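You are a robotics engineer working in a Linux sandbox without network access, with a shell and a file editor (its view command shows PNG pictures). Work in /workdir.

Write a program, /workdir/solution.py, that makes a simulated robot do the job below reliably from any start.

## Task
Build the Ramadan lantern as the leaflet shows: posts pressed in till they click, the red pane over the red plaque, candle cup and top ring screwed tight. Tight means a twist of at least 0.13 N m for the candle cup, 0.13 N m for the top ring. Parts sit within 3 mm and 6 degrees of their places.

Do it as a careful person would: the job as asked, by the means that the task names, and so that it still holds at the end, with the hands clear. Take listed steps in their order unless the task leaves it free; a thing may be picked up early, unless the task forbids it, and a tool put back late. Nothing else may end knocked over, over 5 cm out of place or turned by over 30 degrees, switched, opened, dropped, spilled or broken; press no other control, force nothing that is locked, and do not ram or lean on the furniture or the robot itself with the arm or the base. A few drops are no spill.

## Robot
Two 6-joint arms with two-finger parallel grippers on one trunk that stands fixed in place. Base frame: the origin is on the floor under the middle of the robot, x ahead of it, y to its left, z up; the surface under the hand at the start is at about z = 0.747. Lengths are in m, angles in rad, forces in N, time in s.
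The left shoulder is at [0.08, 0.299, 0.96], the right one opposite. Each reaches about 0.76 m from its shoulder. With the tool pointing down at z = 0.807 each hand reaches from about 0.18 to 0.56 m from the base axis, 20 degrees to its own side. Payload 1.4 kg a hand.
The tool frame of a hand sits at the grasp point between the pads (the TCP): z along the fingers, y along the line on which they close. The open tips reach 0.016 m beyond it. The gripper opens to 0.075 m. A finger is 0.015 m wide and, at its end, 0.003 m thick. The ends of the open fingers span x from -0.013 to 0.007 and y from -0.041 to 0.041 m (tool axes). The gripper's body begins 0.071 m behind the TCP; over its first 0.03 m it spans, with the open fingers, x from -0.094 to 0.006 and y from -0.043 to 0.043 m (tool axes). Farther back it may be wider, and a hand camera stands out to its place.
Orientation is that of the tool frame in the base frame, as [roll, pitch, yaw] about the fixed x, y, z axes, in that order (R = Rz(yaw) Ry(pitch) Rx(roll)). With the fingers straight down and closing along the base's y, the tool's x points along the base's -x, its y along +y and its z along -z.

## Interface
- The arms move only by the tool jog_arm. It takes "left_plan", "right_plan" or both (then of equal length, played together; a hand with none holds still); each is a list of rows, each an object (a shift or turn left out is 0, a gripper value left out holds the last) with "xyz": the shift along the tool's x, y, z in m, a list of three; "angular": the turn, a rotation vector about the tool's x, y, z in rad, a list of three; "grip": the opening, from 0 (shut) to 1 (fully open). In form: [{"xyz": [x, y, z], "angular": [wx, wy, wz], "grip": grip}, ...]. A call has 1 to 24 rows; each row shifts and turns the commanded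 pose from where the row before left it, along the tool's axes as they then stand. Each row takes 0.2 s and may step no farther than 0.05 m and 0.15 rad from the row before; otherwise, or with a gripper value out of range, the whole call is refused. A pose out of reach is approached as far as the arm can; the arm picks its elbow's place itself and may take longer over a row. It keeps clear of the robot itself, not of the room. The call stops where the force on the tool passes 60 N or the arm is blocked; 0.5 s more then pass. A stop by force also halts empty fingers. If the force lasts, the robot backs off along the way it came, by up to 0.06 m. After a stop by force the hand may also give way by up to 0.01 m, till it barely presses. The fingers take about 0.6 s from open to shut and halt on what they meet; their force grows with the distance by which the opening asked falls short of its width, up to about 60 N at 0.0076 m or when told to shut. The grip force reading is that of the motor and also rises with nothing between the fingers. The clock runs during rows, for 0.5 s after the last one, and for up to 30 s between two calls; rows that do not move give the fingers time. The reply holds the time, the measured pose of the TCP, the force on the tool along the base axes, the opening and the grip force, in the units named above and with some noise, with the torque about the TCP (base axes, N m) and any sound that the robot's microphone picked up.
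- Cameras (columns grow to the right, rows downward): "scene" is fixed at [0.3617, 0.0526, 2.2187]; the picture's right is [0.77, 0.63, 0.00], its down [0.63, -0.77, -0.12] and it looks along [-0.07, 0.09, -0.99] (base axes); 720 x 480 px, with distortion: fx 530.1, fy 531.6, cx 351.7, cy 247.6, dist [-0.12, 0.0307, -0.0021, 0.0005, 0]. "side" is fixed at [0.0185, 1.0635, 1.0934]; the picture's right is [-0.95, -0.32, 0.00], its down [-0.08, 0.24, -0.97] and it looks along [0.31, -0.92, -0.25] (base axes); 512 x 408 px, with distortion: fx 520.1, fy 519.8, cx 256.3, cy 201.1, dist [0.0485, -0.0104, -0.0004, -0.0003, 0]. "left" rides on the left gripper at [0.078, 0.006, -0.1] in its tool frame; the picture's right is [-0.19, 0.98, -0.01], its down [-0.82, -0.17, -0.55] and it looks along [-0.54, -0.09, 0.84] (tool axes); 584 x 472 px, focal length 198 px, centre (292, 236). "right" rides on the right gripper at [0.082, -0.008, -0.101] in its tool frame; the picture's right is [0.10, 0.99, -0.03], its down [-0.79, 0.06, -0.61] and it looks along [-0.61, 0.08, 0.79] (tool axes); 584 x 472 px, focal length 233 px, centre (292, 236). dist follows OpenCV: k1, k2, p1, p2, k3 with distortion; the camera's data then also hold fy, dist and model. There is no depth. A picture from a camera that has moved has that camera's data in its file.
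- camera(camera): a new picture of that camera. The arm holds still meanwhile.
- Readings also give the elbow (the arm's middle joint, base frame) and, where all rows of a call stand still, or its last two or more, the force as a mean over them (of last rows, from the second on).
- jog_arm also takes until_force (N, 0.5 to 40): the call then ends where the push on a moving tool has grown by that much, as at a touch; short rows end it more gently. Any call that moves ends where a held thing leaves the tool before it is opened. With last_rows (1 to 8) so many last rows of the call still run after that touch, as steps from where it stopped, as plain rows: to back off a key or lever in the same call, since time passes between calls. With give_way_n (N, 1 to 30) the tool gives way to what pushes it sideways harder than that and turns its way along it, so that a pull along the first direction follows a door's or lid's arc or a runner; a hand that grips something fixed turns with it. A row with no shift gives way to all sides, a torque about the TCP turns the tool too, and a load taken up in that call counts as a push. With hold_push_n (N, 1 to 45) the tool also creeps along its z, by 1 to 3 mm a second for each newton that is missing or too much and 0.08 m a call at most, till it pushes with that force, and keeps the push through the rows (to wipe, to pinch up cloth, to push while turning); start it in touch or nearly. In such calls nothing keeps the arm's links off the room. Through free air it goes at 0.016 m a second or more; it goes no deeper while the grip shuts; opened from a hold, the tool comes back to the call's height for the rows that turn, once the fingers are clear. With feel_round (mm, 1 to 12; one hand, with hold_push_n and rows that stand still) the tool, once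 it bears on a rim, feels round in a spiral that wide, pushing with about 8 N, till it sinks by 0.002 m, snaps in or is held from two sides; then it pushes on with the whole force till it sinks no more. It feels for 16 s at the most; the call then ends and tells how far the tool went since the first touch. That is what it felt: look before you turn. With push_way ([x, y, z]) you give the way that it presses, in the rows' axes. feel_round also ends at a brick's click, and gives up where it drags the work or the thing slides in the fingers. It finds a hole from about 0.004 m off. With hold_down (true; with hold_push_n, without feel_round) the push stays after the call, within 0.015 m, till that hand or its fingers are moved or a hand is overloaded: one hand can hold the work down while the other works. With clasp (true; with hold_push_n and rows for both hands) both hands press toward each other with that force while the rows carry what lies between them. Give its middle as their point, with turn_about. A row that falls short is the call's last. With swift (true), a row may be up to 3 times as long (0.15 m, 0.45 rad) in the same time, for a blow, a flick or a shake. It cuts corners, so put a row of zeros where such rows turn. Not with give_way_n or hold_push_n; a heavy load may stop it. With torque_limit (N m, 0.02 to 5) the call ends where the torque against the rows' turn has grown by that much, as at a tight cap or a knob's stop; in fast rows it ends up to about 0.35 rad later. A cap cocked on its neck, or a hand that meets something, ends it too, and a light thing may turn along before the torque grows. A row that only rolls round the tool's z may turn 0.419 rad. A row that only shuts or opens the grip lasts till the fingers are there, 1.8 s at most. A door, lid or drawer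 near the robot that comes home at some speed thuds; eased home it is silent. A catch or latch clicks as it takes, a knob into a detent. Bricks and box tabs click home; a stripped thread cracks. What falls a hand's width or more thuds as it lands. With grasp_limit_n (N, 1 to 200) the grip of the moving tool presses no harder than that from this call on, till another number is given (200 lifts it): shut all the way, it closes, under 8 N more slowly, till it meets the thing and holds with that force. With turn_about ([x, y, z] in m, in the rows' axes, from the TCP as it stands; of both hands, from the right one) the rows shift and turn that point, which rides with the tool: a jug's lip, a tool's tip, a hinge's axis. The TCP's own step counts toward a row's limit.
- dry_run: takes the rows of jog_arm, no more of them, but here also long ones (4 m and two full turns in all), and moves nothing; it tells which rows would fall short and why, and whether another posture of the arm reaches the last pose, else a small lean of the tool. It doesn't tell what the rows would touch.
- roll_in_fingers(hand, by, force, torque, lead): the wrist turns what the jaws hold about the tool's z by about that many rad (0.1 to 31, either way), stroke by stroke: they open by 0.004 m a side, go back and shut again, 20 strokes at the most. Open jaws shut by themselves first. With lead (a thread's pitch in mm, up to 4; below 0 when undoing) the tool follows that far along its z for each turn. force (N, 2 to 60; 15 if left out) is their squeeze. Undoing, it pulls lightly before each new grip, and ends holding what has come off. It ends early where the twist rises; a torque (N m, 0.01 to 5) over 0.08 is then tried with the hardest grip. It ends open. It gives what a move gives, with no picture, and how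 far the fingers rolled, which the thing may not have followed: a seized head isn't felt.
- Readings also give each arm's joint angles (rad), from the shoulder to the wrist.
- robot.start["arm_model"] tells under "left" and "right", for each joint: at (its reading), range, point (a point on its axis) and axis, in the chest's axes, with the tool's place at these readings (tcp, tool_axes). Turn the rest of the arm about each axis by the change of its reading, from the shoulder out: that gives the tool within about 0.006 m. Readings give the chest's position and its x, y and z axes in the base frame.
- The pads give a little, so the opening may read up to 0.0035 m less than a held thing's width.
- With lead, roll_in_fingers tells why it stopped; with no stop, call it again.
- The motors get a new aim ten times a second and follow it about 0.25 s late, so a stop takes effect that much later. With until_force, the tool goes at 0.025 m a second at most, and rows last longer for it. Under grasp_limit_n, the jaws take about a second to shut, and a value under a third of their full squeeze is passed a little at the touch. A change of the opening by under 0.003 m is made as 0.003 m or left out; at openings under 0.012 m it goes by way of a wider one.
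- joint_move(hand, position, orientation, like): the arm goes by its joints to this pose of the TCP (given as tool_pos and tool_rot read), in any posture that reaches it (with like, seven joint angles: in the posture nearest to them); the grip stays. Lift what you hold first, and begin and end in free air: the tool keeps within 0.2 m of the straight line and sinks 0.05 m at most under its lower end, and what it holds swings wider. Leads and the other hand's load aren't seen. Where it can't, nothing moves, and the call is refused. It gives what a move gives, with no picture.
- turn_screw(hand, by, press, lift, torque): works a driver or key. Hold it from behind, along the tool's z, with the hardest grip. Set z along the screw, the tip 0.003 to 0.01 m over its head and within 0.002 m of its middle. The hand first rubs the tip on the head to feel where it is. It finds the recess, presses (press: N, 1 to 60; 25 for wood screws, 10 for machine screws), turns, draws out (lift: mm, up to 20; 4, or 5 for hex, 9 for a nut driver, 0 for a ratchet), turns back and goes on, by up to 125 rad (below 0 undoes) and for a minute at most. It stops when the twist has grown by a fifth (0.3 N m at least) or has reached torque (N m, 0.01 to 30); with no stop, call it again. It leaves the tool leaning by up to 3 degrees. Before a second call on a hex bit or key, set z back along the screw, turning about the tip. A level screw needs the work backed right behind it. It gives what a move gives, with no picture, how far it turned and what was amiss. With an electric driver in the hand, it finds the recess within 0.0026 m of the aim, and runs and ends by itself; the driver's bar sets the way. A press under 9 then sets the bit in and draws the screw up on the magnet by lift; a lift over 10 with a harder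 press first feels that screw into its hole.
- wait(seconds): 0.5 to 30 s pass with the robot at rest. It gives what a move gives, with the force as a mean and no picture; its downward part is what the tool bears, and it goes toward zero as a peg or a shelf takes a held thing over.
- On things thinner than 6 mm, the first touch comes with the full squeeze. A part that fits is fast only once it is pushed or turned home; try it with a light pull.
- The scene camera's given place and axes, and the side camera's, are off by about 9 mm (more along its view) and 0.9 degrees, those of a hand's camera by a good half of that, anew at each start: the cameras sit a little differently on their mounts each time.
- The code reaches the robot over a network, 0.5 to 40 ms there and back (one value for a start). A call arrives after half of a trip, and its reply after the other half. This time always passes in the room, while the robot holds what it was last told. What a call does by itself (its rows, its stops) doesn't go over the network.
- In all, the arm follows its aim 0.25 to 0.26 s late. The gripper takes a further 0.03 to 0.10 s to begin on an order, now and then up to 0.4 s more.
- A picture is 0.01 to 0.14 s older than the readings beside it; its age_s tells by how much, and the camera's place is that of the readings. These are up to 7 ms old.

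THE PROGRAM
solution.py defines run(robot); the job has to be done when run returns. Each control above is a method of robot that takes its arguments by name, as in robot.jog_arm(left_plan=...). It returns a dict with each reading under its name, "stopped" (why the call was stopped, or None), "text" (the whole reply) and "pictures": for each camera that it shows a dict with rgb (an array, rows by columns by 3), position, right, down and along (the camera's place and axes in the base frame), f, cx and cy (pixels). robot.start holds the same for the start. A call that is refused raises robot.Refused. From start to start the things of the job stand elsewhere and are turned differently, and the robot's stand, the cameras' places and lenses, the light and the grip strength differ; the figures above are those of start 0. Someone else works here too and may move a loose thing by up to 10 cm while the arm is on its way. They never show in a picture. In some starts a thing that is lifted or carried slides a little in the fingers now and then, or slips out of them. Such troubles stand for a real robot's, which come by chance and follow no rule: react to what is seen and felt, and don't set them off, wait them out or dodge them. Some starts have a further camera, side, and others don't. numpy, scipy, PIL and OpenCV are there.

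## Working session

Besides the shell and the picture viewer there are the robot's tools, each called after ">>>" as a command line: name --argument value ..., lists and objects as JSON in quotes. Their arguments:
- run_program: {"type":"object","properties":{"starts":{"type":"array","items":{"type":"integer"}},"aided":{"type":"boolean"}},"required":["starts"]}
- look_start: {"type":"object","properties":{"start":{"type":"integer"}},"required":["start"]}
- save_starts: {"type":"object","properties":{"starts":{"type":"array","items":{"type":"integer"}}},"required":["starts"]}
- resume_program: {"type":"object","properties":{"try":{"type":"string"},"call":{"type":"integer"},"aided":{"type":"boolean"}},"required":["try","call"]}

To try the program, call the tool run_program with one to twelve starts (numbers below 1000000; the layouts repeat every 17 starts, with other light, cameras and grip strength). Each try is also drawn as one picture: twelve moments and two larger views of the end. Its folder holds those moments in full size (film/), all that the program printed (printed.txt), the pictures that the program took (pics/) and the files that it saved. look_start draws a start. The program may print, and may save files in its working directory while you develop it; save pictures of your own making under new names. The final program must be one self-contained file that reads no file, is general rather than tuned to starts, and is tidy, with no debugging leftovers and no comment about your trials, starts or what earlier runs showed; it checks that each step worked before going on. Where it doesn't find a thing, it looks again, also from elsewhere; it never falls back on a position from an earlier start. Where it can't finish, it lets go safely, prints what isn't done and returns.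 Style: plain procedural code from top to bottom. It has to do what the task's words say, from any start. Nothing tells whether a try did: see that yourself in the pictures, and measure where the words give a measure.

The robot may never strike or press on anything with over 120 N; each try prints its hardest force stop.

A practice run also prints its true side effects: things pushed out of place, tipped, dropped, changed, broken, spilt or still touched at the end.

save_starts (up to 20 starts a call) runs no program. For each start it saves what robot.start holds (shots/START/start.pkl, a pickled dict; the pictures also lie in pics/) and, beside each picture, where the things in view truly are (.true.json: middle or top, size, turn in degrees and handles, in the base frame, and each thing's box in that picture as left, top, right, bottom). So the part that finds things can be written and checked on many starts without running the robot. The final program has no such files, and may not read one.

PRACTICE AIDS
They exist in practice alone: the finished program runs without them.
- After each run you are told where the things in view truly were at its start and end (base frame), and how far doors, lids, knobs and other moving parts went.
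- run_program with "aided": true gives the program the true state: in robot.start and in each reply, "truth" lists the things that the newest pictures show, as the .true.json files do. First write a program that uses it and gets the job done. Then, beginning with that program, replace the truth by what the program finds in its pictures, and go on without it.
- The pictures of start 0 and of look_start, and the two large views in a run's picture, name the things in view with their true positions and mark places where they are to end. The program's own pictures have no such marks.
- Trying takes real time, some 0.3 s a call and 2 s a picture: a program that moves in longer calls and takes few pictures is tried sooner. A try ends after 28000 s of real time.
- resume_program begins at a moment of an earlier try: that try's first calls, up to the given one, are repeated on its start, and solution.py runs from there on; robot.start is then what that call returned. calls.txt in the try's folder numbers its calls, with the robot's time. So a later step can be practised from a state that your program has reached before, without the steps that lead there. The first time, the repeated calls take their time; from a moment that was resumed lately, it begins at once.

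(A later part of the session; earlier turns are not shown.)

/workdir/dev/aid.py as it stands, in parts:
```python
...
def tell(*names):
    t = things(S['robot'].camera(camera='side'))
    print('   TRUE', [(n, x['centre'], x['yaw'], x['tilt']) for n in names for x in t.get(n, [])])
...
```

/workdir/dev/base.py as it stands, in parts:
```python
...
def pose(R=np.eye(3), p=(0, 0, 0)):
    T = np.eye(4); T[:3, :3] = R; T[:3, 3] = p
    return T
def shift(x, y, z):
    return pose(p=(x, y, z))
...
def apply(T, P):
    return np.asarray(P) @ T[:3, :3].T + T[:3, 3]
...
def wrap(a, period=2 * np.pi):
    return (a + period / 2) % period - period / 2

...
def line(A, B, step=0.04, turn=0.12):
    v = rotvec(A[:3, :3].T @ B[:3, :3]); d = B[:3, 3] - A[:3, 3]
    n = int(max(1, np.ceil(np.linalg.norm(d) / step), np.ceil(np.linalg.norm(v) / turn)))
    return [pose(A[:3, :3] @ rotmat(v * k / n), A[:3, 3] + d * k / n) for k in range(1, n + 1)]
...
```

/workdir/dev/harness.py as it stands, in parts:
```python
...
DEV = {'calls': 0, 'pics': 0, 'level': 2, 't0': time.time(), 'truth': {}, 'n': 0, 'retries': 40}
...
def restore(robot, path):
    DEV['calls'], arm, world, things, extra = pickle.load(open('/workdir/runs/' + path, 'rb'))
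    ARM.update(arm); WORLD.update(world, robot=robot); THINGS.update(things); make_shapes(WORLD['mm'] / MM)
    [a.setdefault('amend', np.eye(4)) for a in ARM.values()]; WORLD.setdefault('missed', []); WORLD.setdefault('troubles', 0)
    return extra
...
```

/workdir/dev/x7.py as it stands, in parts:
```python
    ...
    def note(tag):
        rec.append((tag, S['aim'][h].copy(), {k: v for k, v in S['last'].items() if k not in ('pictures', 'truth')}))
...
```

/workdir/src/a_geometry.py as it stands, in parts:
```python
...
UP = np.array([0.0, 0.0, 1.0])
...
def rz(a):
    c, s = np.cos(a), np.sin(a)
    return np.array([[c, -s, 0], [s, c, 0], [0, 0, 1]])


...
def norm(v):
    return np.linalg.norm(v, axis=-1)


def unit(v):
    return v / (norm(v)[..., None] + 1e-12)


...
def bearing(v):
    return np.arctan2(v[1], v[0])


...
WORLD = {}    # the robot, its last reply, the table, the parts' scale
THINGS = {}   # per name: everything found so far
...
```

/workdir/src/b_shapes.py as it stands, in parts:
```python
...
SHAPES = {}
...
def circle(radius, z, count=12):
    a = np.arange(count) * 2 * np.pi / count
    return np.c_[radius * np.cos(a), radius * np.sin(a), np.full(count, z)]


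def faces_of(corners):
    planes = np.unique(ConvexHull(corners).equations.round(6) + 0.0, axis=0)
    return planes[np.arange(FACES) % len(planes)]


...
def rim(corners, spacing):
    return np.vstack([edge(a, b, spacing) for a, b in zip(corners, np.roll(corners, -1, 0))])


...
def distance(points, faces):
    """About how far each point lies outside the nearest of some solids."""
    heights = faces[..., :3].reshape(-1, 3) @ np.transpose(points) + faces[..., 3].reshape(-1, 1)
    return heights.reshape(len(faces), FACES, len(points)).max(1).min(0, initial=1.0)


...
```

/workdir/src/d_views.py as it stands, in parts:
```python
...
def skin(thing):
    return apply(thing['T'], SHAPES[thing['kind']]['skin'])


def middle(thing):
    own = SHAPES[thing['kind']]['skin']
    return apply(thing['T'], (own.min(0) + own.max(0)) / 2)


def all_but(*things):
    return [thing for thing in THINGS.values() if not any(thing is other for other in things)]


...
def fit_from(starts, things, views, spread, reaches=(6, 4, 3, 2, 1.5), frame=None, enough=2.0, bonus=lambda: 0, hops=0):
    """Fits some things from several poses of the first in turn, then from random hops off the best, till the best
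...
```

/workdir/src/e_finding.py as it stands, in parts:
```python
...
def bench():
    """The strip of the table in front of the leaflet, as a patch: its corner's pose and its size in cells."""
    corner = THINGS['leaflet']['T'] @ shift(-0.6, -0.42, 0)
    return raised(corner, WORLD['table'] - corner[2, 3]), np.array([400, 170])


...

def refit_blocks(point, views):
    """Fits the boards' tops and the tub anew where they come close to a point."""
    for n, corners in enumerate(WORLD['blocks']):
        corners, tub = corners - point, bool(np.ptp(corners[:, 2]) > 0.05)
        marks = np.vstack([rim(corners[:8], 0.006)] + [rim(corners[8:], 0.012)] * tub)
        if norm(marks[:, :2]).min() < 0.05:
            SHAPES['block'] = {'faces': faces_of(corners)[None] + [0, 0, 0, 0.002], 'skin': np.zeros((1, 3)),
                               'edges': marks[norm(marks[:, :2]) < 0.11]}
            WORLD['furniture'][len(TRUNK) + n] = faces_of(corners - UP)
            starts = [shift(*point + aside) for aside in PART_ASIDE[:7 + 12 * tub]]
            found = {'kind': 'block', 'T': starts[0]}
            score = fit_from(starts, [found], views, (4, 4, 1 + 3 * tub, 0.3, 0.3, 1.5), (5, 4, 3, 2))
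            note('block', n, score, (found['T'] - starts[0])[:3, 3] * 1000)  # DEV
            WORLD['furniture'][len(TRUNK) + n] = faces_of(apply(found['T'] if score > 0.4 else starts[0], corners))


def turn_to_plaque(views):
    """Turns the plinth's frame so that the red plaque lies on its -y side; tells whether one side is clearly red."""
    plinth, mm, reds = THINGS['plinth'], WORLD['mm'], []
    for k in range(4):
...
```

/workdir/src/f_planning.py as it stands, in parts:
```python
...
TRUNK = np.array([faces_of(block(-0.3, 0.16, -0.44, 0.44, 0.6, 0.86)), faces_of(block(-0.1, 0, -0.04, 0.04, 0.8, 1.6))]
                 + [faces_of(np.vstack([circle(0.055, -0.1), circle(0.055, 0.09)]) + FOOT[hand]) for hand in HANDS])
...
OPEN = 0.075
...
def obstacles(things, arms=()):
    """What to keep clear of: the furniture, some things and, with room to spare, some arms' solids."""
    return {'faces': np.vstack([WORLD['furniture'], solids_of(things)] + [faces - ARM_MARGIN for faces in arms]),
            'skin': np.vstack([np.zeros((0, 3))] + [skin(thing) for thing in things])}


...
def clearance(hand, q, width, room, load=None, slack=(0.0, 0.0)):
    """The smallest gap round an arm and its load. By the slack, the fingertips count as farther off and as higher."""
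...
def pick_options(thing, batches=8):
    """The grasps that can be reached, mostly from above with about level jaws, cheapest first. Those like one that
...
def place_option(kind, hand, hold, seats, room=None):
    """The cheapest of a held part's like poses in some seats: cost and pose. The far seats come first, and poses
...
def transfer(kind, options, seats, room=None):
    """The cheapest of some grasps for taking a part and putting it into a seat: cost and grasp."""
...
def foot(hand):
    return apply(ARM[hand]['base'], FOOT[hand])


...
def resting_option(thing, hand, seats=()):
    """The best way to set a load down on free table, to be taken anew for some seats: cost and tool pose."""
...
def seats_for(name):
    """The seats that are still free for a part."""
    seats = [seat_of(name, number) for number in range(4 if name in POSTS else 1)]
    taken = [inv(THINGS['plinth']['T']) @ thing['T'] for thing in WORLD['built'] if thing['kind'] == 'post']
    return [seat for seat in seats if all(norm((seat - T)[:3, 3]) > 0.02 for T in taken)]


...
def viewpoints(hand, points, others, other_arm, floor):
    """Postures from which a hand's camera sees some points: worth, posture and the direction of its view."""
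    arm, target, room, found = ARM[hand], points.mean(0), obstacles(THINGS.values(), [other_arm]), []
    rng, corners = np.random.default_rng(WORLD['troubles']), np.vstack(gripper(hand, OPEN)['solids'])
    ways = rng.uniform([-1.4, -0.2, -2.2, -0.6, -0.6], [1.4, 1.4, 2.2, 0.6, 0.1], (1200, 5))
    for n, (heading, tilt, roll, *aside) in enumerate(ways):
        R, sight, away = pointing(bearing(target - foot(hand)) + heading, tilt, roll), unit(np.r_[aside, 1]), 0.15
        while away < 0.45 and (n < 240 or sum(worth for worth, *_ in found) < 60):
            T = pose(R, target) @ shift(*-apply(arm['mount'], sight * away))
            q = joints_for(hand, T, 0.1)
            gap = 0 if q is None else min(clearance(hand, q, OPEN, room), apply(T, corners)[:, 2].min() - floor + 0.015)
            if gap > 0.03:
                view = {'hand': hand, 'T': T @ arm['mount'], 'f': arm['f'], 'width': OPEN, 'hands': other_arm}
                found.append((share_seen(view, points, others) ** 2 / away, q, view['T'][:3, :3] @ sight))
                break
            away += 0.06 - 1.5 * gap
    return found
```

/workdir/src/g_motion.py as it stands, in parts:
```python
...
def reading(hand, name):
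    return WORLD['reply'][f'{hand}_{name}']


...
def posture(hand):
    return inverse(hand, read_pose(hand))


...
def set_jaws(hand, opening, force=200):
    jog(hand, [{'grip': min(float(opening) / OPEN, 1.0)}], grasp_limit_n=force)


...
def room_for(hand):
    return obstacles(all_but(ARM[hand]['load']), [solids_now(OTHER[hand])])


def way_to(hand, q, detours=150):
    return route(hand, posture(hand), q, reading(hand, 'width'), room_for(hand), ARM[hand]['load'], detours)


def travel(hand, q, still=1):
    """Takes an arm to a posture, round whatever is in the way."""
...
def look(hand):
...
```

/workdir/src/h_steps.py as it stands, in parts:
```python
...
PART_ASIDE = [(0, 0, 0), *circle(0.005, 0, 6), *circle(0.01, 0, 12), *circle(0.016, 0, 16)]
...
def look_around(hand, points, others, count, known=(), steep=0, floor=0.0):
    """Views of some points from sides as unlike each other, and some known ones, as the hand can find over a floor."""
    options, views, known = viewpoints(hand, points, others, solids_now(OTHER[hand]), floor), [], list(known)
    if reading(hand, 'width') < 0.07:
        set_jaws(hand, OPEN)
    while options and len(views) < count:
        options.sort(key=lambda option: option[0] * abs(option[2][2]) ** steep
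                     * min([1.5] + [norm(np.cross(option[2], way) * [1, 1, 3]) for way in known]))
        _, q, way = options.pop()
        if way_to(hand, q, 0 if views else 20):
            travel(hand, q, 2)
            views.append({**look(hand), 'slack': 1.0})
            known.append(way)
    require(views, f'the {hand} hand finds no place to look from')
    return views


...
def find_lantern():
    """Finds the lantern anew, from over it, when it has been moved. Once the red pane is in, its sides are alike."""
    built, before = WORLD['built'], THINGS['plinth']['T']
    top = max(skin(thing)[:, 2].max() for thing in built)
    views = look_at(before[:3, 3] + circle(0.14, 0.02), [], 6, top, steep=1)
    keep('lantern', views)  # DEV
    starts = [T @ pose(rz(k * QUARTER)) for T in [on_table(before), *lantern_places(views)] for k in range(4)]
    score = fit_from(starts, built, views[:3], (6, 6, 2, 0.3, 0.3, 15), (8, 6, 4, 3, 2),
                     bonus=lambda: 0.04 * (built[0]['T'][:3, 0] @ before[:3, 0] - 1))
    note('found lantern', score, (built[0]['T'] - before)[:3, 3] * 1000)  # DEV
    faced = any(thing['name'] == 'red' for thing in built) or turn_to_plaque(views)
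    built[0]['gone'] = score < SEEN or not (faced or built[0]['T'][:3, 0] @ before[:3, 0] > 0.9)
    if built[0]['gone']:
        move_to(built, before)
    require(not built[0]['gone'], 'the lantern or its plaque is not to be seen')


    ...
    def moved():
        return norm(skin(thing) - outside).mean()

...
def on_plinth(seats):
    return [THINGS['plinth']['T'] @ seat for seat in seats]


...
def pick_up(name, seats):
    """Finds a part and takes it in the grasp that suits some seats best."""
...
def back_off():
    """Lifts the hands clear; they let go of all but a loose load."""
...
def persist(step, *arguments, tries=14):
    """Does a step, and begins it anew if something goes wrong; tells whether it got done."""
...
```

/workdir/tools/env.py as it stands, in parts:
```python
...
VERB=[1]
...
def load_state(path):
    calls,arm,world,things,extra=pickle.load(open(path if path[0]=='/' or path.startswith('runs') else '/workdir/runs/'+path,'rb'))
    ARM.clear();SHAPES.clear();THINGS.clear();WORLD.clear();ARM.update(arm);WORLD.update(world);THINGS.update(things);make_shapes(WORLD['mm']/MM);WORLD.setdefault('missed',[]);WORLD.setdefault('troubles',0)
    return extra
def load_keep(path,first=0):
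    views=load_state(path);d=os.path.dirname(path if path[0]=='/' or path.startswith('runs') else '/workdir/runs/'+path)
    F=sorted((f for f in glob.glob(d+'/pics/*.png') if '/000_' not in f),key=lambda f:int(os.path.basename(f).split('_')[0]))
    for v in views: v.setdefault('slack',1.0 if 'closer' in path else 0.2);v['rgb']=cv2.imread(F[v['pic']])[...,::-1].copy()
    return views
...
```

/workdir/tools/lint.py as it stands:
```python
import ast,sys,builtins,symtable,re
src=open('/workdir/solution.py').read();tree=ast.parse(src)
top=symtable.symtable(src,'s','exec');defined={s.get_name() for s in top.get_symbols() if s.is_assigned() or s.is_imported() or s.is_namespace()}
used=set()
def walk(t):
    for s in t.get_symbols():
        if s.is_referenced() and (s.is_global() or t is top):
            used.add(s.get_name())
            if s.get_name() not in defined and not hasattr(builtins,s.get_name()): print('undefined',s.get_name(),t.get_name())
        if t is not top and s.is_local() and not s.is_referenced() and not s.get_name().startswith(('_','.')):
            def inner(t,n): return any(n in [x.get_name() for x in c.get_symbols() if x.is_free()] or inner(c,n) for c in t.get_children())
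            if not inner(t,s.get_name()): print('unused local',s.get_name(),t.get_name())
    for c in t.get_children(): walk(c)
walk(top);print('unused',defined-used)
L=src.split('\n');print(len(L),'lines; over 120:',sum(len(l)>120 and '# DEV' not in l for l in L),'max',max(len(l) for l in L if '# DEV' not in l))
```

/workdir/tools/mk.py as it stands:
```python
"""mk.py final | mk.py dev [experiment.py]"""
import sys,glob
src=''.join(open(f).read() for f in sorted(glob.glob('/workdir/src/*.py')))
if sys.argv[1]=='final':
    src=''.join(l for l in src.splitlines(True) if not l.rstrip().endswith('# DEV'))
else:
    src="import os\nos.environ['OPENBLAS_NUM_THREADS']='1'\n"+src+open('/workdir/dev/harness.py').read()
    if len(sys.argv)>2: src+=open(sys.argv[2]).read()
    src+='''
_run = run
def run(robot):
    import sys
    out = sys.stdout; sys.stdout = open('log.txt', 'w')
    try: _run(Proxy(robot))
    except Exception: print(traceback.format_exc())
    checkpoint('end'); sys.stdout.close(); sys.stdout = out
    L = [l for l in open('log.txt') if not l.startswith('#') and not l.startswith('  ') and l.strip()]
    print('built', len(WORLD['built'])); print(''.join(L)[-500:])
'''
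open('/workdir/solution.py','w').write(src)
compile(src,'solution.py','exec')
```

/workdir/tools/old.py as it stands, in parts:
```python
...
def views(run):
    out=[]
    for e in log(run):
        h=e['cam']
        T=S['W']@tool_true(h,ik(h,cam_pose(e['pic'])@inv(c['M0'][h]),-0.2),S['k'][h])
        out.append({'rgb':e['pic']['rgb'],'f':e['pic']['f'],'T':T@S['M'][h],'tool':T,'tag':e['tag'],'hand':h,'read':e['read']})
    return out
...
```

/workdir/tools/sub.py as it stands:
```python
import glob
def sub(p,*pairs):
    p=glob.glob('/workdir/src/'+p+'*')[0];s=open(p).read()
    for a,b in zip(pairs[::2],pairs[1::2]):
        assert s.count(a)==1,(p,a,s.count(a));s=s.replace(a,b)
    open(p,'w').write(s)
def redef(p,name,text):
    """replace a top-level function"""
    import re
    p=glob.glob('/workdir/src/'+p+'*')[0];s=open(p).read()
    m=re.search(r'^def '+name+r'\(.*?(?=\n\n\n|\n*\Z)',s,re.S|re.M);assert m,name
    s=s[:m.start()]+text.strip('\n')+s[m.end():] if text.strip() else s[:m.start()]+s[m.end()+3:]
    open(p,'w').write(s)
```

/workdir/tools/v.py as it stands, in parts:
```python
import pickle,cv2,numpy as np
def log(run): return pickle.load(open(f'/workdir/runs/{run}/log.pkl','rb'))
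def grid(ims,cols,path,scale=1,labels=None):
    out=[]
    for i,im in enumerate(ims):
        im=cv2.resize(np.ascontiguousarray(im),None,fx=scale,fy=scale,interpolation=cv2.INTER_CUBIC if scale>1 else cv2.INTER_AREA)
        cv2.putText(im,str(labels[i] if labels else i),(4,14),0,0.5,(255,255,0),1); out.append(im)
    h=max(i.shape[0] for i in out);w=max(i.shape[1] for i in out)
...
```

View /workdir/runs/055_start331/film.png

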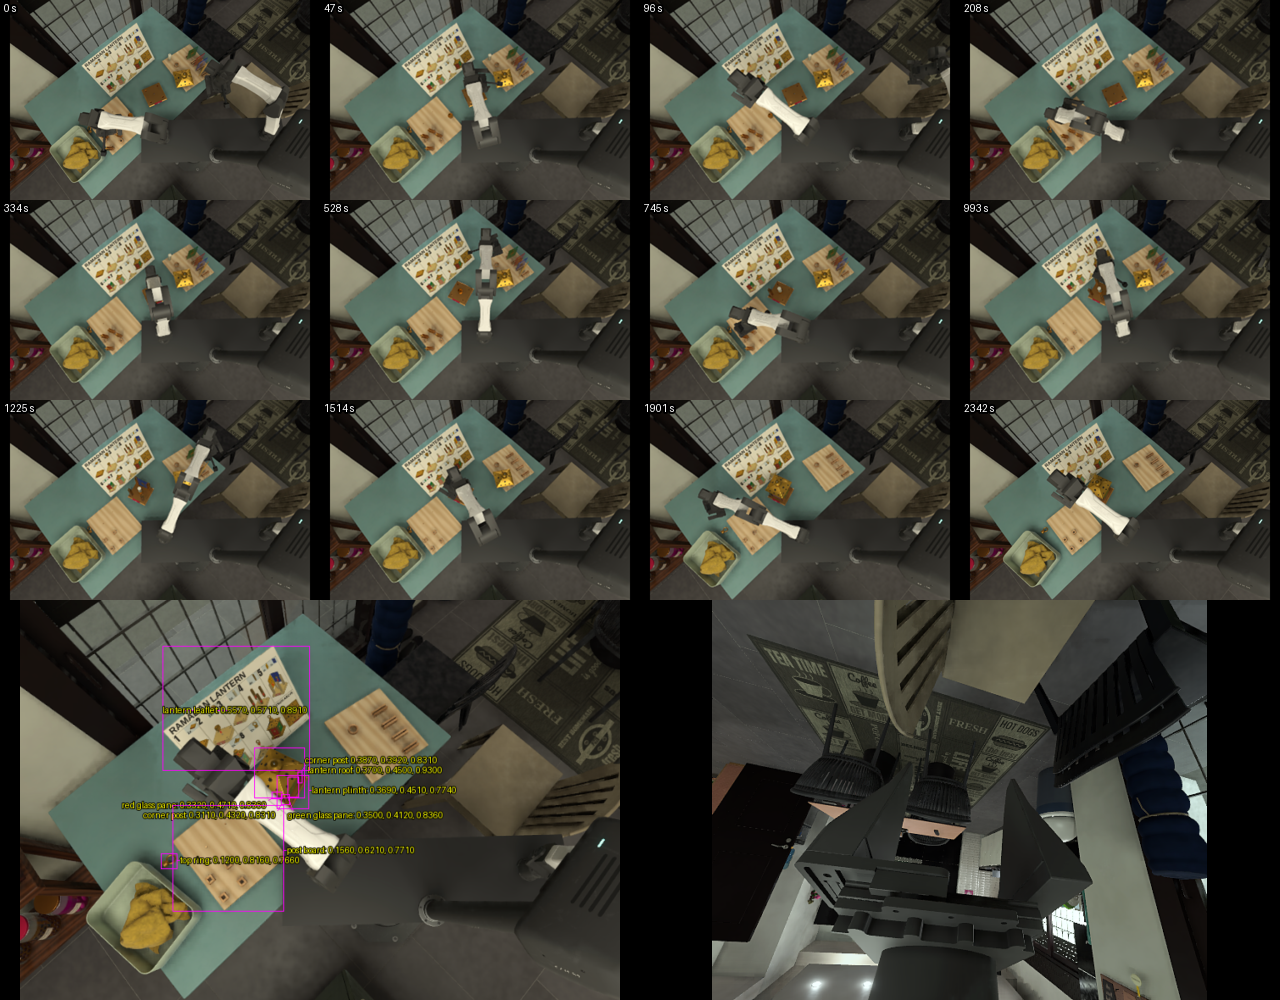

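```bash
cd /workdir && head -24 runs/055_start331/log.txt | cut -c1-120 | grep -v try; grep -n "Trouble\|found lantern\|try ring\|closer ring" runs/055_start331/log.txt | head -14 | cut -c1-130; echo; awk '/== roof/{f=1} f' runs/055_start330/log.txt | grep -E "option|putdown|closer|Trouble|gripped" | cut -c1-110; echo;  awk '/== roof/{f=1} f' runs/055_start329/log.txt | grep -E "option|putdown|closer|Trouble|gripped" | cut -c1-110; sed -n '/^def gripper/,/^$/p' src/b_shapes.py; grep -n "^[A-Z_, ]* = " src/b_shapes.py
```

```text
#88 bundle 42 points 418 median 0.19 slack [0.14 0.11 0.17 0.58 0.94 0.63]
#88 leaflet {'green': array([-0.27,  0.54,  0.57], dtype=float32), 'blue': array([ 0.64, -1.35, -0.56], dtype=float32), 
#88 plinth [(np.float64(0.57), np.float64(1.002)), (np.float64(0.88), np.float64(1.033)), (np.float64(0.88), np.float64(
#88 plaque [0.   0.   0.   0.56]
#88 block 0.768 [0.15 0.61 0.77]
#88 block 0.724 [0.56 0.11 0.77]
#88 block 0.669 [-0.02  0.82  0.84]
29:#88    try ring [121.65 780.56 765.4 ] 0.807 0.3
30:#88    try ring [573.91 194.32 774.84] 0.395 0.105
31:#88    try ring [116.43 774.01 772.03] 0.551 0.274
32:#88    try ring [417.79 333.62 780.88] 0.596 0.3
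33:#88    try ring [119.23 769.47 776.23] 0.639 0.3
35:#100 found lantern 0.885 [-0.72  0.07  0.72]
135:#380 found lantern 0.775 [-5.24 82.25 -0.13]
197:#497 found lantern 0.759 [ 5.88 36.05 -0.58]
259:#605 found lantern 0.757 [12.65 38.82 -0.69]
287:Trouble: the blue sticks.
312:#696 found lantern 0.786 [ 18.86 -24.25  -0.25]
369:#803 found lantern 0.781 [-26.97   0.64  -0.34]
400:#864 found lantern 0.767 [ 46.45 -68.43   0.47]
407:Trouble: the roof has slipped out.

#869 closer ring 1.03 [-0.7   1.45  1.07] [ 0.31 -2.81  0.97]
#869 option 4.998 left 90.0 [-0.    1.93  6.  ]
#880 gripped 0.023 F [0.34 0.27 0.71] M [0.03, 0.01, 0.0] w 0.022
#882 putdown [0.53 0.18 0.77] [ 0.07 -0.13 -0.99]
#897 closer ring 1.142 [ -2.82 -14.32  -3.24] [20.96 -3.95 -0.83]
#897 option 5.286 left 112.563 [0.18 3.88 4.39]
#907 gripped 0.023 F [ 1.16 -0.41  1.09] M [0.02, 0.02, -0.01] w 0.022
#909 putdown [0.54 0.15 0.77] [ 0.1  -0.49 -0.86]
#924 closer ring 1.157 [ 4.59 -6.52 -1.94] [19.39  9.78 -1.64]
#924 option 5.359 left 112.238 [-0.78  4.39  4.18]
#935 gripped 0.023 F [-0.84  0.29  0.81] M [0.03, 0.04, 0.01] w 0.021
#937 putdown [0.5  0.19 0.77] [ 0.42 -0.29 -0.86]
#954 closer ring 1.1 [ 6.39 -1.8  -3.33] [20.65 15.49 -5.06]
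#954 option 5.255 left 103.098 [-0.27 -0.02 22.59]
#965 gripped 0.049 F [0.32 0.6  3.76] M [0.09, 0.0, -0.06] w 0.048
#967 putdown [0.53 0.15 0.77] [ 0.01 -0.65 -0.76]
Trouble: no good grip on the ring is found.
#986 closer ring 1.072 [-8.9   2.28 -2.99] [36.45 -1.84  8.4 ]
#986 option 5.505 left 109.061 [ 0.13  0.03 22.71]
#997 gripped 0.049 F [1.29 1.87 5.75] M [0.03, 0.11, -0.05] w 0.047
#999 putdown [0.57 0.15 0.76] [ 0.05 -0.34 -0.94]
#1016 closer ring 1.085 [-1.1  -4.36 -6.5 ] [ 8.15  3.34 -0.35]
#1016 option 5.406 left 107.663 [-0.52 -0.11 22.57]
#1029 gripped 0.049 F [-0.26  1.47  5.65] M [0.14, -0.17, 0.11] w 0.048
#1031 putdown [0.47 0.2  0.77] [ 0.49 -0.57 -0.66]
#1049 closer ring 1.12 [  4.42  -7.14 -13.62] [ 55.74  31.56 -16.86]
#1049 option 2.529 left 91.356 [0.75 3.4  5.92]
#1059 gripped 0.023 F [-1.47  0.4   0.97] M [0.04, -0.06, -0.01] w 0.023

#838 closer ring 1.032 [-1.74  1.15 -0.17] [-0.48 -0.13 -0.76]
#838 option 2.227 left 75.0 [-0.02  1.87  6.5 ]
#847 gripped 0.023 F [-0.52  1.63 -0.09] M [-0.01, 0.08, -0.03] w 0.027
Trouble: the ring isn't in the jaws.
#857 closer ring 1.023 [ 0.51  1.72 -0.26] [-7.    0.49 -1.14]
#857 option 3.044 left 60.0 [0.2  1.67 6.97]
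#869 gripped 0.023 F [ 0.24 -2.02  0.9 ] M [0.02, -0.02, -0.01] w 0.021
def gripper(hand, width):
    """The shape of a hand in its tool frame: two solids for each finger, then rail, motor and camera."""
    key = (hand, round(width / (2 * MM)))
    if key not in SHAPES:
        solids, half = [], key[1]
        for side in (-1, 1):
            cuts = [rectangle(back, 6.5, side * half, side * (half + thick), z)
                    for z, back, thick in ((15.5, -4, 2.5), (-25, -46, 13), (-59, -92, 28))]
            solids += [np.vstack(cuts[:2]), np.vstack(cuts[1:])]
        camera = apply(ARM[hand]['bracket'], block(-14, 14, -14, 14, -32, -2) * MM) / MM
        solids += [block(-94, 7, -48, 48, -86, -59), block(-92, -60, -17, 17, -115, -86),
                   np.vstack([circle(30, -86), circle(30, -200)]) + [-44, 0, 0], camera,
                   np.vstack([camera[:4], block(-20, -15, -5, 5, -122, -112)[::2]])]
        solids = [corners * MM for corners in solids]
        fingers, body = skin_of(solids[0:3:2], 0.007), skin_of(solids[1:2] + solids[3:], 0.016)
        SHAPES[key] = {'solids': solids, 'faces': np.array([faces_of(corners) for corners in solids]),
                       'fingers': fingers, 'body': body, 'skin': np.vstack([fingers, body])}
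    return SHAPES[key]

6:FACES = 14
7:PLINTH_TOP, SOCKET, STUD = 20.0, 42.0, 10.0
8:PEG, POST_TOP, POST_HALF = 12.0, 121.0, 8.0
9:PANE_HALF, PANE_TOP = 37.25, 108.0
10:CUP_FLOOR, CUP_TOP, CANDLE_TOP = 16.0, 32.0, 58.0
11:SKIRT, EAVE, RIDGE, DOME_TOP = 8.0, 11.5, 47.0, 77.5
12:LOOP_MIDDLE, LOOP, WIRE = 29.5, 14.0, 2.8
13:BOARD, RAIL = 12.0, 20.0
14:PAGE_HALF, PAGE_HEIGHT, PAGE_LEAN = 210.0, 300.0, np.radians(30)
17:ROUND = {'plinth': [(PLINTH_TOP, PLINTH_TOP + STUD, 3, 3)],
23:SQUARE = {'plinth': [(0, 2, 66, 66), (2, 8, 66, 60), (8, PLINTH_TOP, 60, 60)],
26:SYMMETRY = {'plinth': 4, 'cup': 0, 'candle': 0, 'post': 4, 'pane': 2, 'roof': 4, 'ring': 2}
27:SHAPES = {}
```

```bash
cd /workdir && python3 tools/mk.py final && cat > tools/w33.py <<'EOF'
exec(open('/workdir/tools/env.py').read())
VERB[0]=0
ims=[]
for f in ('keep_0941_closerring','state_trouble944','keep_0954_pregrasp','state_trouble974','state_trouble980','state_trouble993'):
    load_state('055_start331/'+f+'.pkl');ring=THINGS['ring'];c=middle(ring)
    g=np.arange(-100,100)*0.001;P=np.array([[c[0]+x,c[1]+y,0] for x in g[::-1] for y in g[::-1]])
    im=np.full((200*200,3),40,np.uint8)
    for h,col in ((0.08,(60,90,60)),(0.04,(90,130,90)),(0.004,(160,160,120))):
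        im[distance(P+[0,0,WORLD['table']+h],WORLD['furniture'])<0]=col
    im=cv2.resize(im.reshape(200,200,3),None,fx=1.6,fy=1.6)
    for p in skin(ring): cv2.circle(im,(int(160-1600*(p-c)[1]),int(160-1600*(p-c)[0])),1,(255,200,0),-1)
    d=unit((foot('left')-c)*[1,1,0]);cv2.line(im,(160,160),(int(160-100*d[1]),int(160-100*d[0])),(255,0,0),1)
    ims.append(im)
    t=time.process_time();o=pick_options(ring)
    print(f,'far %.3f'%norm((foot('left')-c)[:2]),'z',(skin(ring)[:,2].min()-WORLD['table'])*1000,ring['T'][2,:3],len(o),[(round(x['cost'],1),round(x['width'],3)) for x in o[:5]],'%.1fs'%(time.process_time()-t))
grid(ims,3,'/workdir/view/w33.png')
EOF
python3 tools/w33.py
```

```text
keep_0941_closerring far 0.484 z 1.0583051244966724 [-0.52  0.85 -0.05] 11 [(np.float64(3.7), np.float64(0.049)), (np.float64(6.1), np.float64(0.049)), (np.float64(6.1), np.float64(0.049)), (np.float64(6.6), np.float64(0.049)), (np.float64(8.5), np.float64(0.049))] 1.7s
state_trouble944 far 0.485 z 1.000015849999536 [-0.52  0.85 -0.05] 47 [(np.float64(5.1), np.float64(0.049)), (np.float64(5.3), np.float64(0.049)), (np.float64(5.6), np.float64(0.049)), (np.float64(5.6), np.float64(0.049)), (np.float64(6.2), np.float64(0.049))] 2.4s
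keep_0954_pregrasp far 0.485 z -0.42721790603916787 [-0.51  0.86 -0.05] 30 [(np.float64(14.8), np.float64(0.006)), (np.float64(15.7), np.float64(0.006)), (np.float64(15.8), np.float64(0.006)), (np.float64(16.0), np.float64(0.006)), (np.float64(16.1), np.float64(0.006))] 3.2s
state_trouble974 far 0.516 z 1.2551820828882176 [-0.1   0.96 -0.27] 0 [] 3.1s
state_trouble980 far 0.517 z -1.458923899209763 [-0.05  0.93 -0.36] 0 [] 3.1s
state_trouble993 far 0.516 z 0.2245075542267605 [-0.03  0.98 -0.2 ] 0 [] 3.2s
```

View /workdir/view/w33.png

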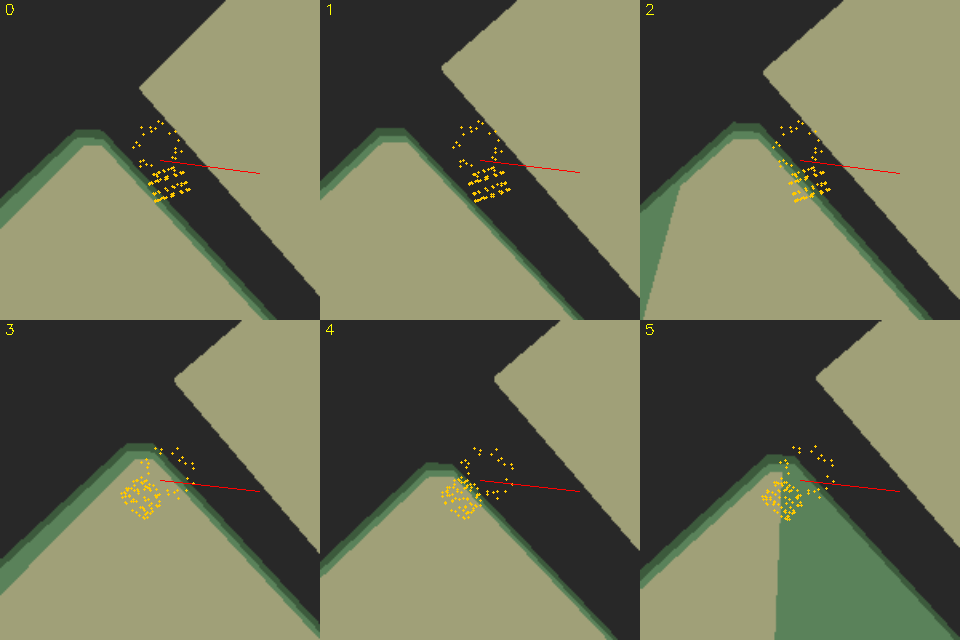

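```bash
cd /workdir && python3 - <<'EOF'
import sys,cv2,numpy as np
sys.path.insert(0,'tools')
from v import grid
im=cv2.imread('runs/055_start331/film.png')[...,::-1]
def fr(k): return im[200*(k//4):200*(k//4)+200,320*(k%4):320*(k%4)+320][100:195,40:150]
grid([fr(k) for k in (3,9,10,11)],4,'view/w34.png',3.2,['208 s','1514 s','1901 s','2342 s'])
EOF
sed -n 940,975p runs/055_start331/calls.txt | tr '\n' ';' | sed 's/ s jog_arm/j/g; s/ s camera/C/g'; echo; grep -h "block 2" runs/04[2-9]*/log.txt runs/05[0-4]*/log.txt | cut -c1-60; for d in runs/*; do n=$(ls $d/pics 2>/dev/null | wc -l); [ $n -gt 0 ] && echo -n "$d:$n "; done | cut -c1-300
```

```text
940 1783.6j;941 1783.7C;942 1795.6j;943 1800.1j;944 1800.1C;945 1802.2j;946 1804.1j;947 1804.1C;948 1826.5j;949 1826.6C;950 1829.2j;951 1829.2C;952 1844.4j;953 1849.8j;954 1849.8C;955 1850.8j;956 1852.0j;957 1852.7j;958 1853.4j;959 1854.2j;960 1854.9j;961 1855.7j;962 1856.4j;963 1857.3j;964 1858.3j;965 1859.2j;966 1860.3j;967 1862.4j;968 1865.4j;969 1865.5C;970 1869.9j;971 1869.9C;972 1875.4j;973 1876.3j;974 1876.4C;975 1900.6j;
#830 block 2 0.741 [-0.82  2.72  0.11]
#951 block 2 0.715 [ 2.68 -6.72 -1.86]
#869 block 2 0.697 [ 0.68 11.35 -6.24]
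#796 block 2 0.745 [-6.52 -1.29  0.06]
#856 block 2 0.764 [-6.93 -0.92 -4.32]
#821 block 2 0.737 [-1.8   1.39 -0.74]
#776 block 2 0.676 [-7.37  2.35  2.03]
#779 block 2 0.625 [-3.6  -1.48  1.08]
#823 block 2 0.718 [-1.07  9.1  -5.59]
```

View /workdir/view/w34.png

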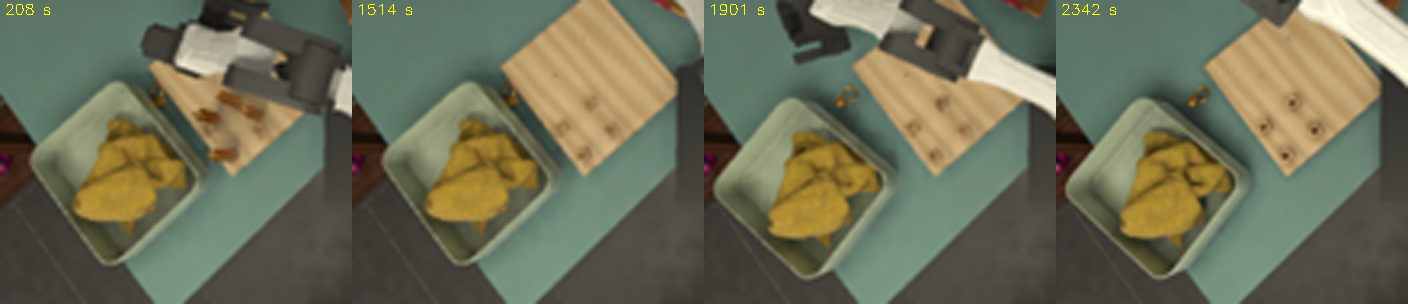

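```bash
cd /workdir && cp -r src view/src_055 && python3 - <<'EOF'
import sys
sys.path.insert(0,'/workdir/tools')
from sub import *
sub('h_','''    if reading(hand, 'width') < 0.07:
        set_jaws(hand, OPEN)
    while options''','''    while options''','''            travel(hand, q, 2)
            views.append({**look(hand), 'slack': 1.0})
''','''            travel(hand, q, 2)
            if reading(hand, 'width') < 0.07:
                set_jaws(hand, OPEN)
            views.append({**look(hand), 'slack': 1.0})
''','''    top = max(skin(thing)[:, 2].max() for thing in built)
''','''    top = max(skin(thing)[:, 2].max() for thing in built if thing['kind'] != 'ring')
''')
sub('e_','''    """Fits the boards' tops and the tub anew where they come close to a point."""
''','''    """Fits the boards' tops and the tub anew where they come close to a point; from farther off if they have moved."""
    far_asides = sorted(product(*[np.arange(-5, 6) * 0.012] * 2, [0]), key=norm)[1:]
''','''for aside in PART_ASIDE[:7 + 12 * tub]]
''','''for aside in PART_ASIDE[:7 + 12 * tub] + far_asides * tub]
''','''            score = fit_from(starts, [found], views, (4, 4, 1 + 3 * tub, 0.3, 0.3, 1.5), (5, 4, 3, 2))
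''','''            score = fit_from(starts, [found], views, (4, 4, 1 + 3 * tub, 0.3, 0.3, 1.5), (5, 4, 3, 2),
                             bonus=lambda: np.interp(norm(found['T'][:3, 3] - point), [0.015, 0.03], [0, -0.07]))
''','''; from farther off if they have moved."""''','''. The tub may have been moved."""''')
EOF
cat > dev/z18.py <<'EOF'


def run(robot):
    restore(robot, '055_start331/state_trouble964.pkl'); DEV['retries'] = 4
    def scene(tag):
        robot.camera(camera='scene'); note(tag); tell('ring', 'washing tub')
    scene('start')
    back_off(); scene('backed off')
    set_jaws('left', OPEN); scene('opened')
    def take():
        pick_up('ring', on_plinth(seats_for('ring')))
    persist(take); scene('taken')
EOF
python3 tools/mk.py final; python3 tools/lint.py | grep -v "unused local"; python3 tools/mk.py dev dev/z18.py
```

```text
unused {'run'}
2324 lines; over 120: 0 max 120
```

>>> resume_program --try "055_start331" --call 964 --aided true

```text
start 331: the program ran to its end; ended at 1901 s after 30 calls; force stops 0; side effects: fn ring is still touched; picture: runs/056_start331/film.png
truly, at the start (base frame, m): lantern plinth middle [0.355, 0.358, 0.774], turned -66.0 degrees; lantern candle middle [0.622, 0.246, 0.803], turned 60.0 degrees; red glass pane middle [0.583, 0.042, 0.826], turned -54.0 degrees; green glass pane middle [0.638, 0.086, 0.826], turned 120.0 degrees; blue glass pane middle [0.548, 0.029, 0.826], turned 124.0 degrees; yellow glass pane middle [0.51, 0.018, 0.826], turned -40.0 degrees; lantern roof middle [0.466, 0.154, 0.816], turned 10.0 degrees; candle cup middle [0.206, 0.512, 0.787], turned -168.0 degrees; corner post middle [0.002, 0.623, 0.834], turned 131.0 degrees; corner post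 middle [0.078, 0.57, 0.833], turned 136.0 degrees; corner post middle [0.073, 0.656, 0.833], turned 121.0 degrees; corner post middle [0.104, 0.616, 0.834], turned -49.0 degrees; top ring middle [0.124, 0.784, 0.769], turned 111.0 degrees; post board middle [0.156, 0.62, 0.771], turned -49.0 degrees; small yellow t-shirt middle [-0.035, 0.83, 0.795], its own corners (two of the hem, then the upper outer ends) [[0.059, 0.845, 0.764], [-0.056, 0.71, 0.767], [-0.081, 0.781, 0.763], [-0.021, 0.847, 0.763]], the middle of its top edge [-0.094, 0.798, 0.764], 18% lying open; washing tub middle [-0.022, 0.828, 0.799], turned 43.0 degrees
truly, at the end (base frame, m): lantern plinth middle [0.369, 0.451, 0.774], turned -118.0 degrees; lantern candle middle [0.37, 0.45, 0.828], turned 124.0 degrees; red glass pane middle [0.332, 0.471, 0.836], turned 62.0 degrees; green glass pane middle [0.35, 0.412, 0.836], turned 152.0 degrees; blue glass pane middle [0.408, 0.43, 0.836], turned -118.0 degrees; yellow glass pane middle [0.39, 0.489, 0.836], turned -28.0 degrees; lantern roof middle [0.37, 0.45, 0.93], turned 152.0 degrees; candle cup middle [0.37, 0.45, 0.797], turned 171.0 degrees; corner post middle [0.311, 0.432, 0.831], turned 62.0 degrees; corner post middle [0.352, 0.509, 0.831], turned 152.0 degrees; corner post middle [0.387, 0.392, 0.831], turned 153.0 degrees; corner post middle [0.428, 0.468, 0.831], turned -118.0 degrees; top ring middle [0.12, 0.815, 0.888], turned 48.0 degrees; small yellow t-shirt middle [-0.059, 0.856, 0.792], its own corners (two of the hem, then the upper outer ends) [[0.036, 0.881, 0.764], [-0.06, 0.733, 0.767], [-0.1, 0.802, 0.763], [-0.047, 0.875, 0.763]], the middle of its top edge [-0.112, 0.817, 0.764], 19% lying open; washing tub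 middle [-0.05, 0.86, 0.799], turned 53.0 degrees; post board middle [0.156, 0.62, 0.771], turned -50.0 degrees
built 12
```

```bash
cd /workdir && cut -c1-150 runs/056_start331/log.txt; cat > dev/z18.py <<'EOF'


def run(robot):
    restore(robot, '055_start331/state_trouble964.pkl'); DEV['retries'] = 6
    def scene(tag):
        robot.camera(camera='scene'); note(tag); tell('ring', 'washing tub')
    def take():
        scene('before')
        pick_up('ring', on_plinth(seats_for('ring')))
    persist(take); scene('taken')
EOF
python3 tools/mk.py dev dev/z18.py
```

```text
#965 start
#965    TRUE [('ring', [0.12, 0.816, 0.766], 49.0, 104), ('washing tub', [-0.05, 0.86, 0.799], 53.0, 0)]
#968 backed off
#968    TRUE [('ring', [0.12, 0.816, 0.766], 49.0, 104), ('washing tub', [-0.05, 0.86, 0.799], 53.0, 0)]
#970 opened
#970    TRUE [('ring', [0.12, 0.816, 0.766], 49.0, 104), ('washing tub', [-0.05, 0.86, 0.799], 53.0, 0)]
#979 closer ring 0.947 [-0.29 54.99  4.75] [ 29.88   7.48 -65.  ]
#979 block 0 0.902 [ 3.58  2.75 -1.67]
#979 block 2 0.419 [-25.63  56.93  -4.12]
#979 option 3.622 left 62.637 [-0.07  1.72  6.89]
#982 pregrasp 0.878 0.3 [-3.87  2.4  -3.43]
#983      home [1.38 0.44 0.75] [-2.4, -8.2, 0.4]
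#989      home [-0.27 -0.05 -0.27] [0.1, 1.1, -1.0]
#991 gripped 0.023 F [ 0.16 -0.76  0.04] M [0.05, 0.01, -0.02] w 0.022
#994 taken
#994    TRUE [('ring', [0.12, 0.815, 0.888], 48.0, 104), ('washing tub', [-0.05, 0.86, 0.799], 53.0, 0)]
#994 == end: sim 1901s real 2160s cpu 8s pics 8
```

```bash
cd /workdir && python3 - <<'EOF'
import sys
sys.path.insert(0,'/workdir/tools')
from sub import *
sub('h_','''    while options and len(views) < count:
''','''    open_up(hand)
    while options and len(views) < count:
''','''            if reading(hand, 'width') < 0.07:
                set_jaws(hand, OPEN)
''','''            open_up(hand)
''')
sub('g_','''def way_to(hand, q''','''def open_up(hand):
    """Opens the jaws fully, if there is room for that."""
    if reading(hand, 'width') < 0.07 and clearance(hand, posture(hand), OPEN, room_for(hand)) > 0.005:
        set_jaws(hand, OPEN)


def way_to(hand, q''')
redef('e_','refit_blocks','''
def refit_blocks(point, views):
    """Fits the boards' tops and the tub anew where they come close to a point. The tub may have been moved."""
    steps = np.arange(-6, 7) * 0.012
    moved = [pose(rz(turn), point + [x, y, 0]) for x, y, turn in product(steps, steps, (0, -0.15, 0.15))]
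    for n, corners in enumerate(WORLD['blocks']):
        corners, tub = corners - point, bool(np.ptp(corners[:, 2]) > 0.05)
        marks = np.vstack([rim(corners[:8], 0.006)] + [rim(corners[8:], 0.012)] * tub)
        if norm(marks[:, :2]).min() < 0.05:
            SHAPES['block'] = {'faces': faces_of(corners)[None] + [0, 0, 0, 0.002], 'skin': np.zeros((1, 3)),
                               'edges': marks[norm(marks[:, :2]) < 0.11]}
            WORLD['furniture'][len(TRUNK) + n] = faces_of(corners - UP)
            starts = [shift(*point + aside) for aside in PART_ASIDE[:7 + 12 * tub]] + moved * tub
            found = {'kind': 'block', 'T': starts[0]}
            score = fit_from(starts, [found], views, (4, 4, 1 + 3 * tub, 0.3, 0.3, 1.5), (5, 4, 3, 2),
                             bonus=lambda: np.interp(norm(found['T'][:3, 3] - point), [0.015, 0.03], [0, -0.07]))
            note('block', n, score, (found['T'] - starts[0])[:3, 3] * 1000, np.degrees(bearing(found['T'][:, 0])))  # DEV
            WORLD['furniture'][len(TRUNK) + n] = faces_of(apply(found['T'] if score > 0.4 else starts[0], corners))
''')
EOF
python3 tools/mk.py final
cat > tools/w35.py <<'EOF'
exec(open('/workdir/tools/env.py').read())
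load_state('056_start331/keep_0979_closerring.pkl')
views=load_keep('056_start331/keep_0979_closerring.pkl')
F=sorted(glob.glob('/workdir/runs/056_start331/pics/*_left.png'),key=lambda f:int(os.path.basename(f).split('_')[0]));print([os.path.basename(f) for f in F])
for v,f in zip(views,F[-4:-1]): v['rgb']=cv2.imread(f)[...,::-1].copy()
t=time.process_time();refit_blocks(middle(THINGS['ring']),views);print(time.process_time()-t)
print([(round(x['cost'],1),round(x['width'],3)) for x in pick_options(THINGS['ring'])[:3]])
VERB[0]=0
for c in (869,897,924,954,986,1016,1049):
    load_state(f'055_start330/keep_{c:04d}_closerring.pkl');ring=THINGS['ring'];seats=on_plinth(seats_for('ring'));room=obstacles(all_but(ring))
    out=[]
    for b in (1,8):
        o=pick_options(ring,b);cost,best=transfer('ring',o,seats,room)
        pc=[(round(float(x['cost']),1),round(float(place_option('ring',x['hand'],x['hold'],seats,room)[0]),1)) for x in o[:60]]
        out.append((len(o),round(float(cost),1),sorted(pc,key=sum)[:2]))
    print(c,middle(ring)*1000,'far %.2f'%norm((middle(ring)-foot('left'))[:2]),'axis rel %.0f'%np.degrees(wrap(bearing(ring['T'][:,2])-bearing(middle(ring)-foot('left')),2*np.pi)),ring['T'][2,:3],out)
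EOF
python3 tools/w35.py
```

```text
['1037_left.png', '1039_left.png', '1042_left.png', '1045_left.png']
block 0 0.902 [ 3.58  2.75 -1.67] -0.824
block 2 0.615 [-25.57  60.6   -3.12] 9.984
5.829564099
[(np.float64(1.6), np.float64(0.023)), (np.float64(1.6), np.float64(0.023)), (np.float64(1.8), np.float64(0.023))]
869 [542.02 449.52 758.51] far 0.51 axis rel 138 [-0.    0.96 -0.28] [(2, 5.1, [(2.1, inf), (10.0, inf)]), (301, 5.1, [(2.1, inf), (2.6, inf)])]
897 [524.16 151.99 746.54] far 0.49 axis rel -80 [ 0.1   0.96 -0.25] [(3, 5.3, [(2.3, inf), (2.6, inf)]), (295, 5.3, [(2.3, inf), (2.3, inf)])]
924 [555.75 123.92 746.38] far 0.53 axis rel -49 [-0.1   0.96 -0.25] [(0, inf, []), (244, 5.4, [(2.4, inf), (2.4, inf)])]
954 [523.64 180.65 745.83] far 0.48 axis rel -8 [-0.09  0.96 -0.25] [(1, 7.1, [(4.1, inf)]), (598, 5.3, [(2.3, inf), (2.3, inf)])]
986 [518.88 140.14 746.35] far 0.49 axis rel -124 [ 0.09  0.96 -0.27] [(1, 6.7, [(3.7, inf)]), (332, 5.5, [(2.5, inf), (2.6, inf)])]
1016 [565.96 147.99 745.82] far 0.53 axis rel -141 [ 0.1   0.96 -0.25] [(1, 5.6, [(2.6, inf)]), (328, 5.4, [(2.4, inf), (2.6, inf)])]
1049 [483.61 185.81 745.94] far 0.44 axis rel 43 [ 0.1   0.96 -0.25] [(1, 2.6, [(1.7, 1.0)]), (391, 2.5, [(1.5, 1.0), (1.6, 1.0)])]
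```

```bash
cd /workdir && for f in runs/04[2-4]*/log.txt runs/05[245]*/log.txt; do awk '/== roof/{f=1} f' $f | grep -c putdown; done | sort -n | uniq -c; cat > tools/w36.py <<'EOF'
exec(open('/workdir/tools/env.py').read())
VERB[0]=0
for c in (869,897,954,986):
    load_state(f'055_start330/keep_{c:04d}_closerring.pkl');ring=THINGS['ring'];seats=on_plinth(seats_for('ring'));room=obstacles(all_but(ring))
    cost,o=transfer('ring',pick_options(ring),seats,room)
    ring.update(hold=o['hold'],width=o['width'])
    _t=transfer;log=[]
    def transfer(*a):
        r=_t(*a);log.append((r[0],*middle(ring)[:2]));return r
    t=time.process_time();cost,T=resting_option(ring,o['hand'],seats);transfer=_t;log=np.array(log)
    print(c,'best %.1f'%cost,T[:3,3],len(log),'good',(log[:,0]<4).sum(),log[:,1:].min(0),log[:,1:].max(0),'%.1fs'%(time.process_time()-t))
print(bench()[0],[b[:8].mean(0) for b in WORLD['blocks']])
EOF
python3 tools/w36.py
```

```text
     38 0
     13 1
      1 2
      2 6
869 best 3.4 [0.49 0.2  0.76] 8 good 3 [0.42 0.16] [0.57 0.2 ] 1.4s
897 best 2.8 [0.51 0.13 0.77] 9 good 3 [ 0.35 -0.08] [0.57 0.19] 1.2s
954 best 4.0 [ 0.29 -0.1   0.76] 16 good 1 [ 0.29 -0.1 ] [0.57 0.19] 1.7s
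986 best 5.5 [0.55 0.12 0.76] 9 good 0 [0.43 0.1 ] [0.57 0.19] 1.1s
[[-0.06  1.   -0.01  0.24]
 [-1.   -0.06 -0.    0.64]
 [-0.    0.01  1.    0.74]
 [ 0.    0.    0.    1.  ]] [array([0.48, 0.36, 0.75]), array([ 0.44, -0.26,  0.75]), array([0.51, 0.63, 0.83])]
```

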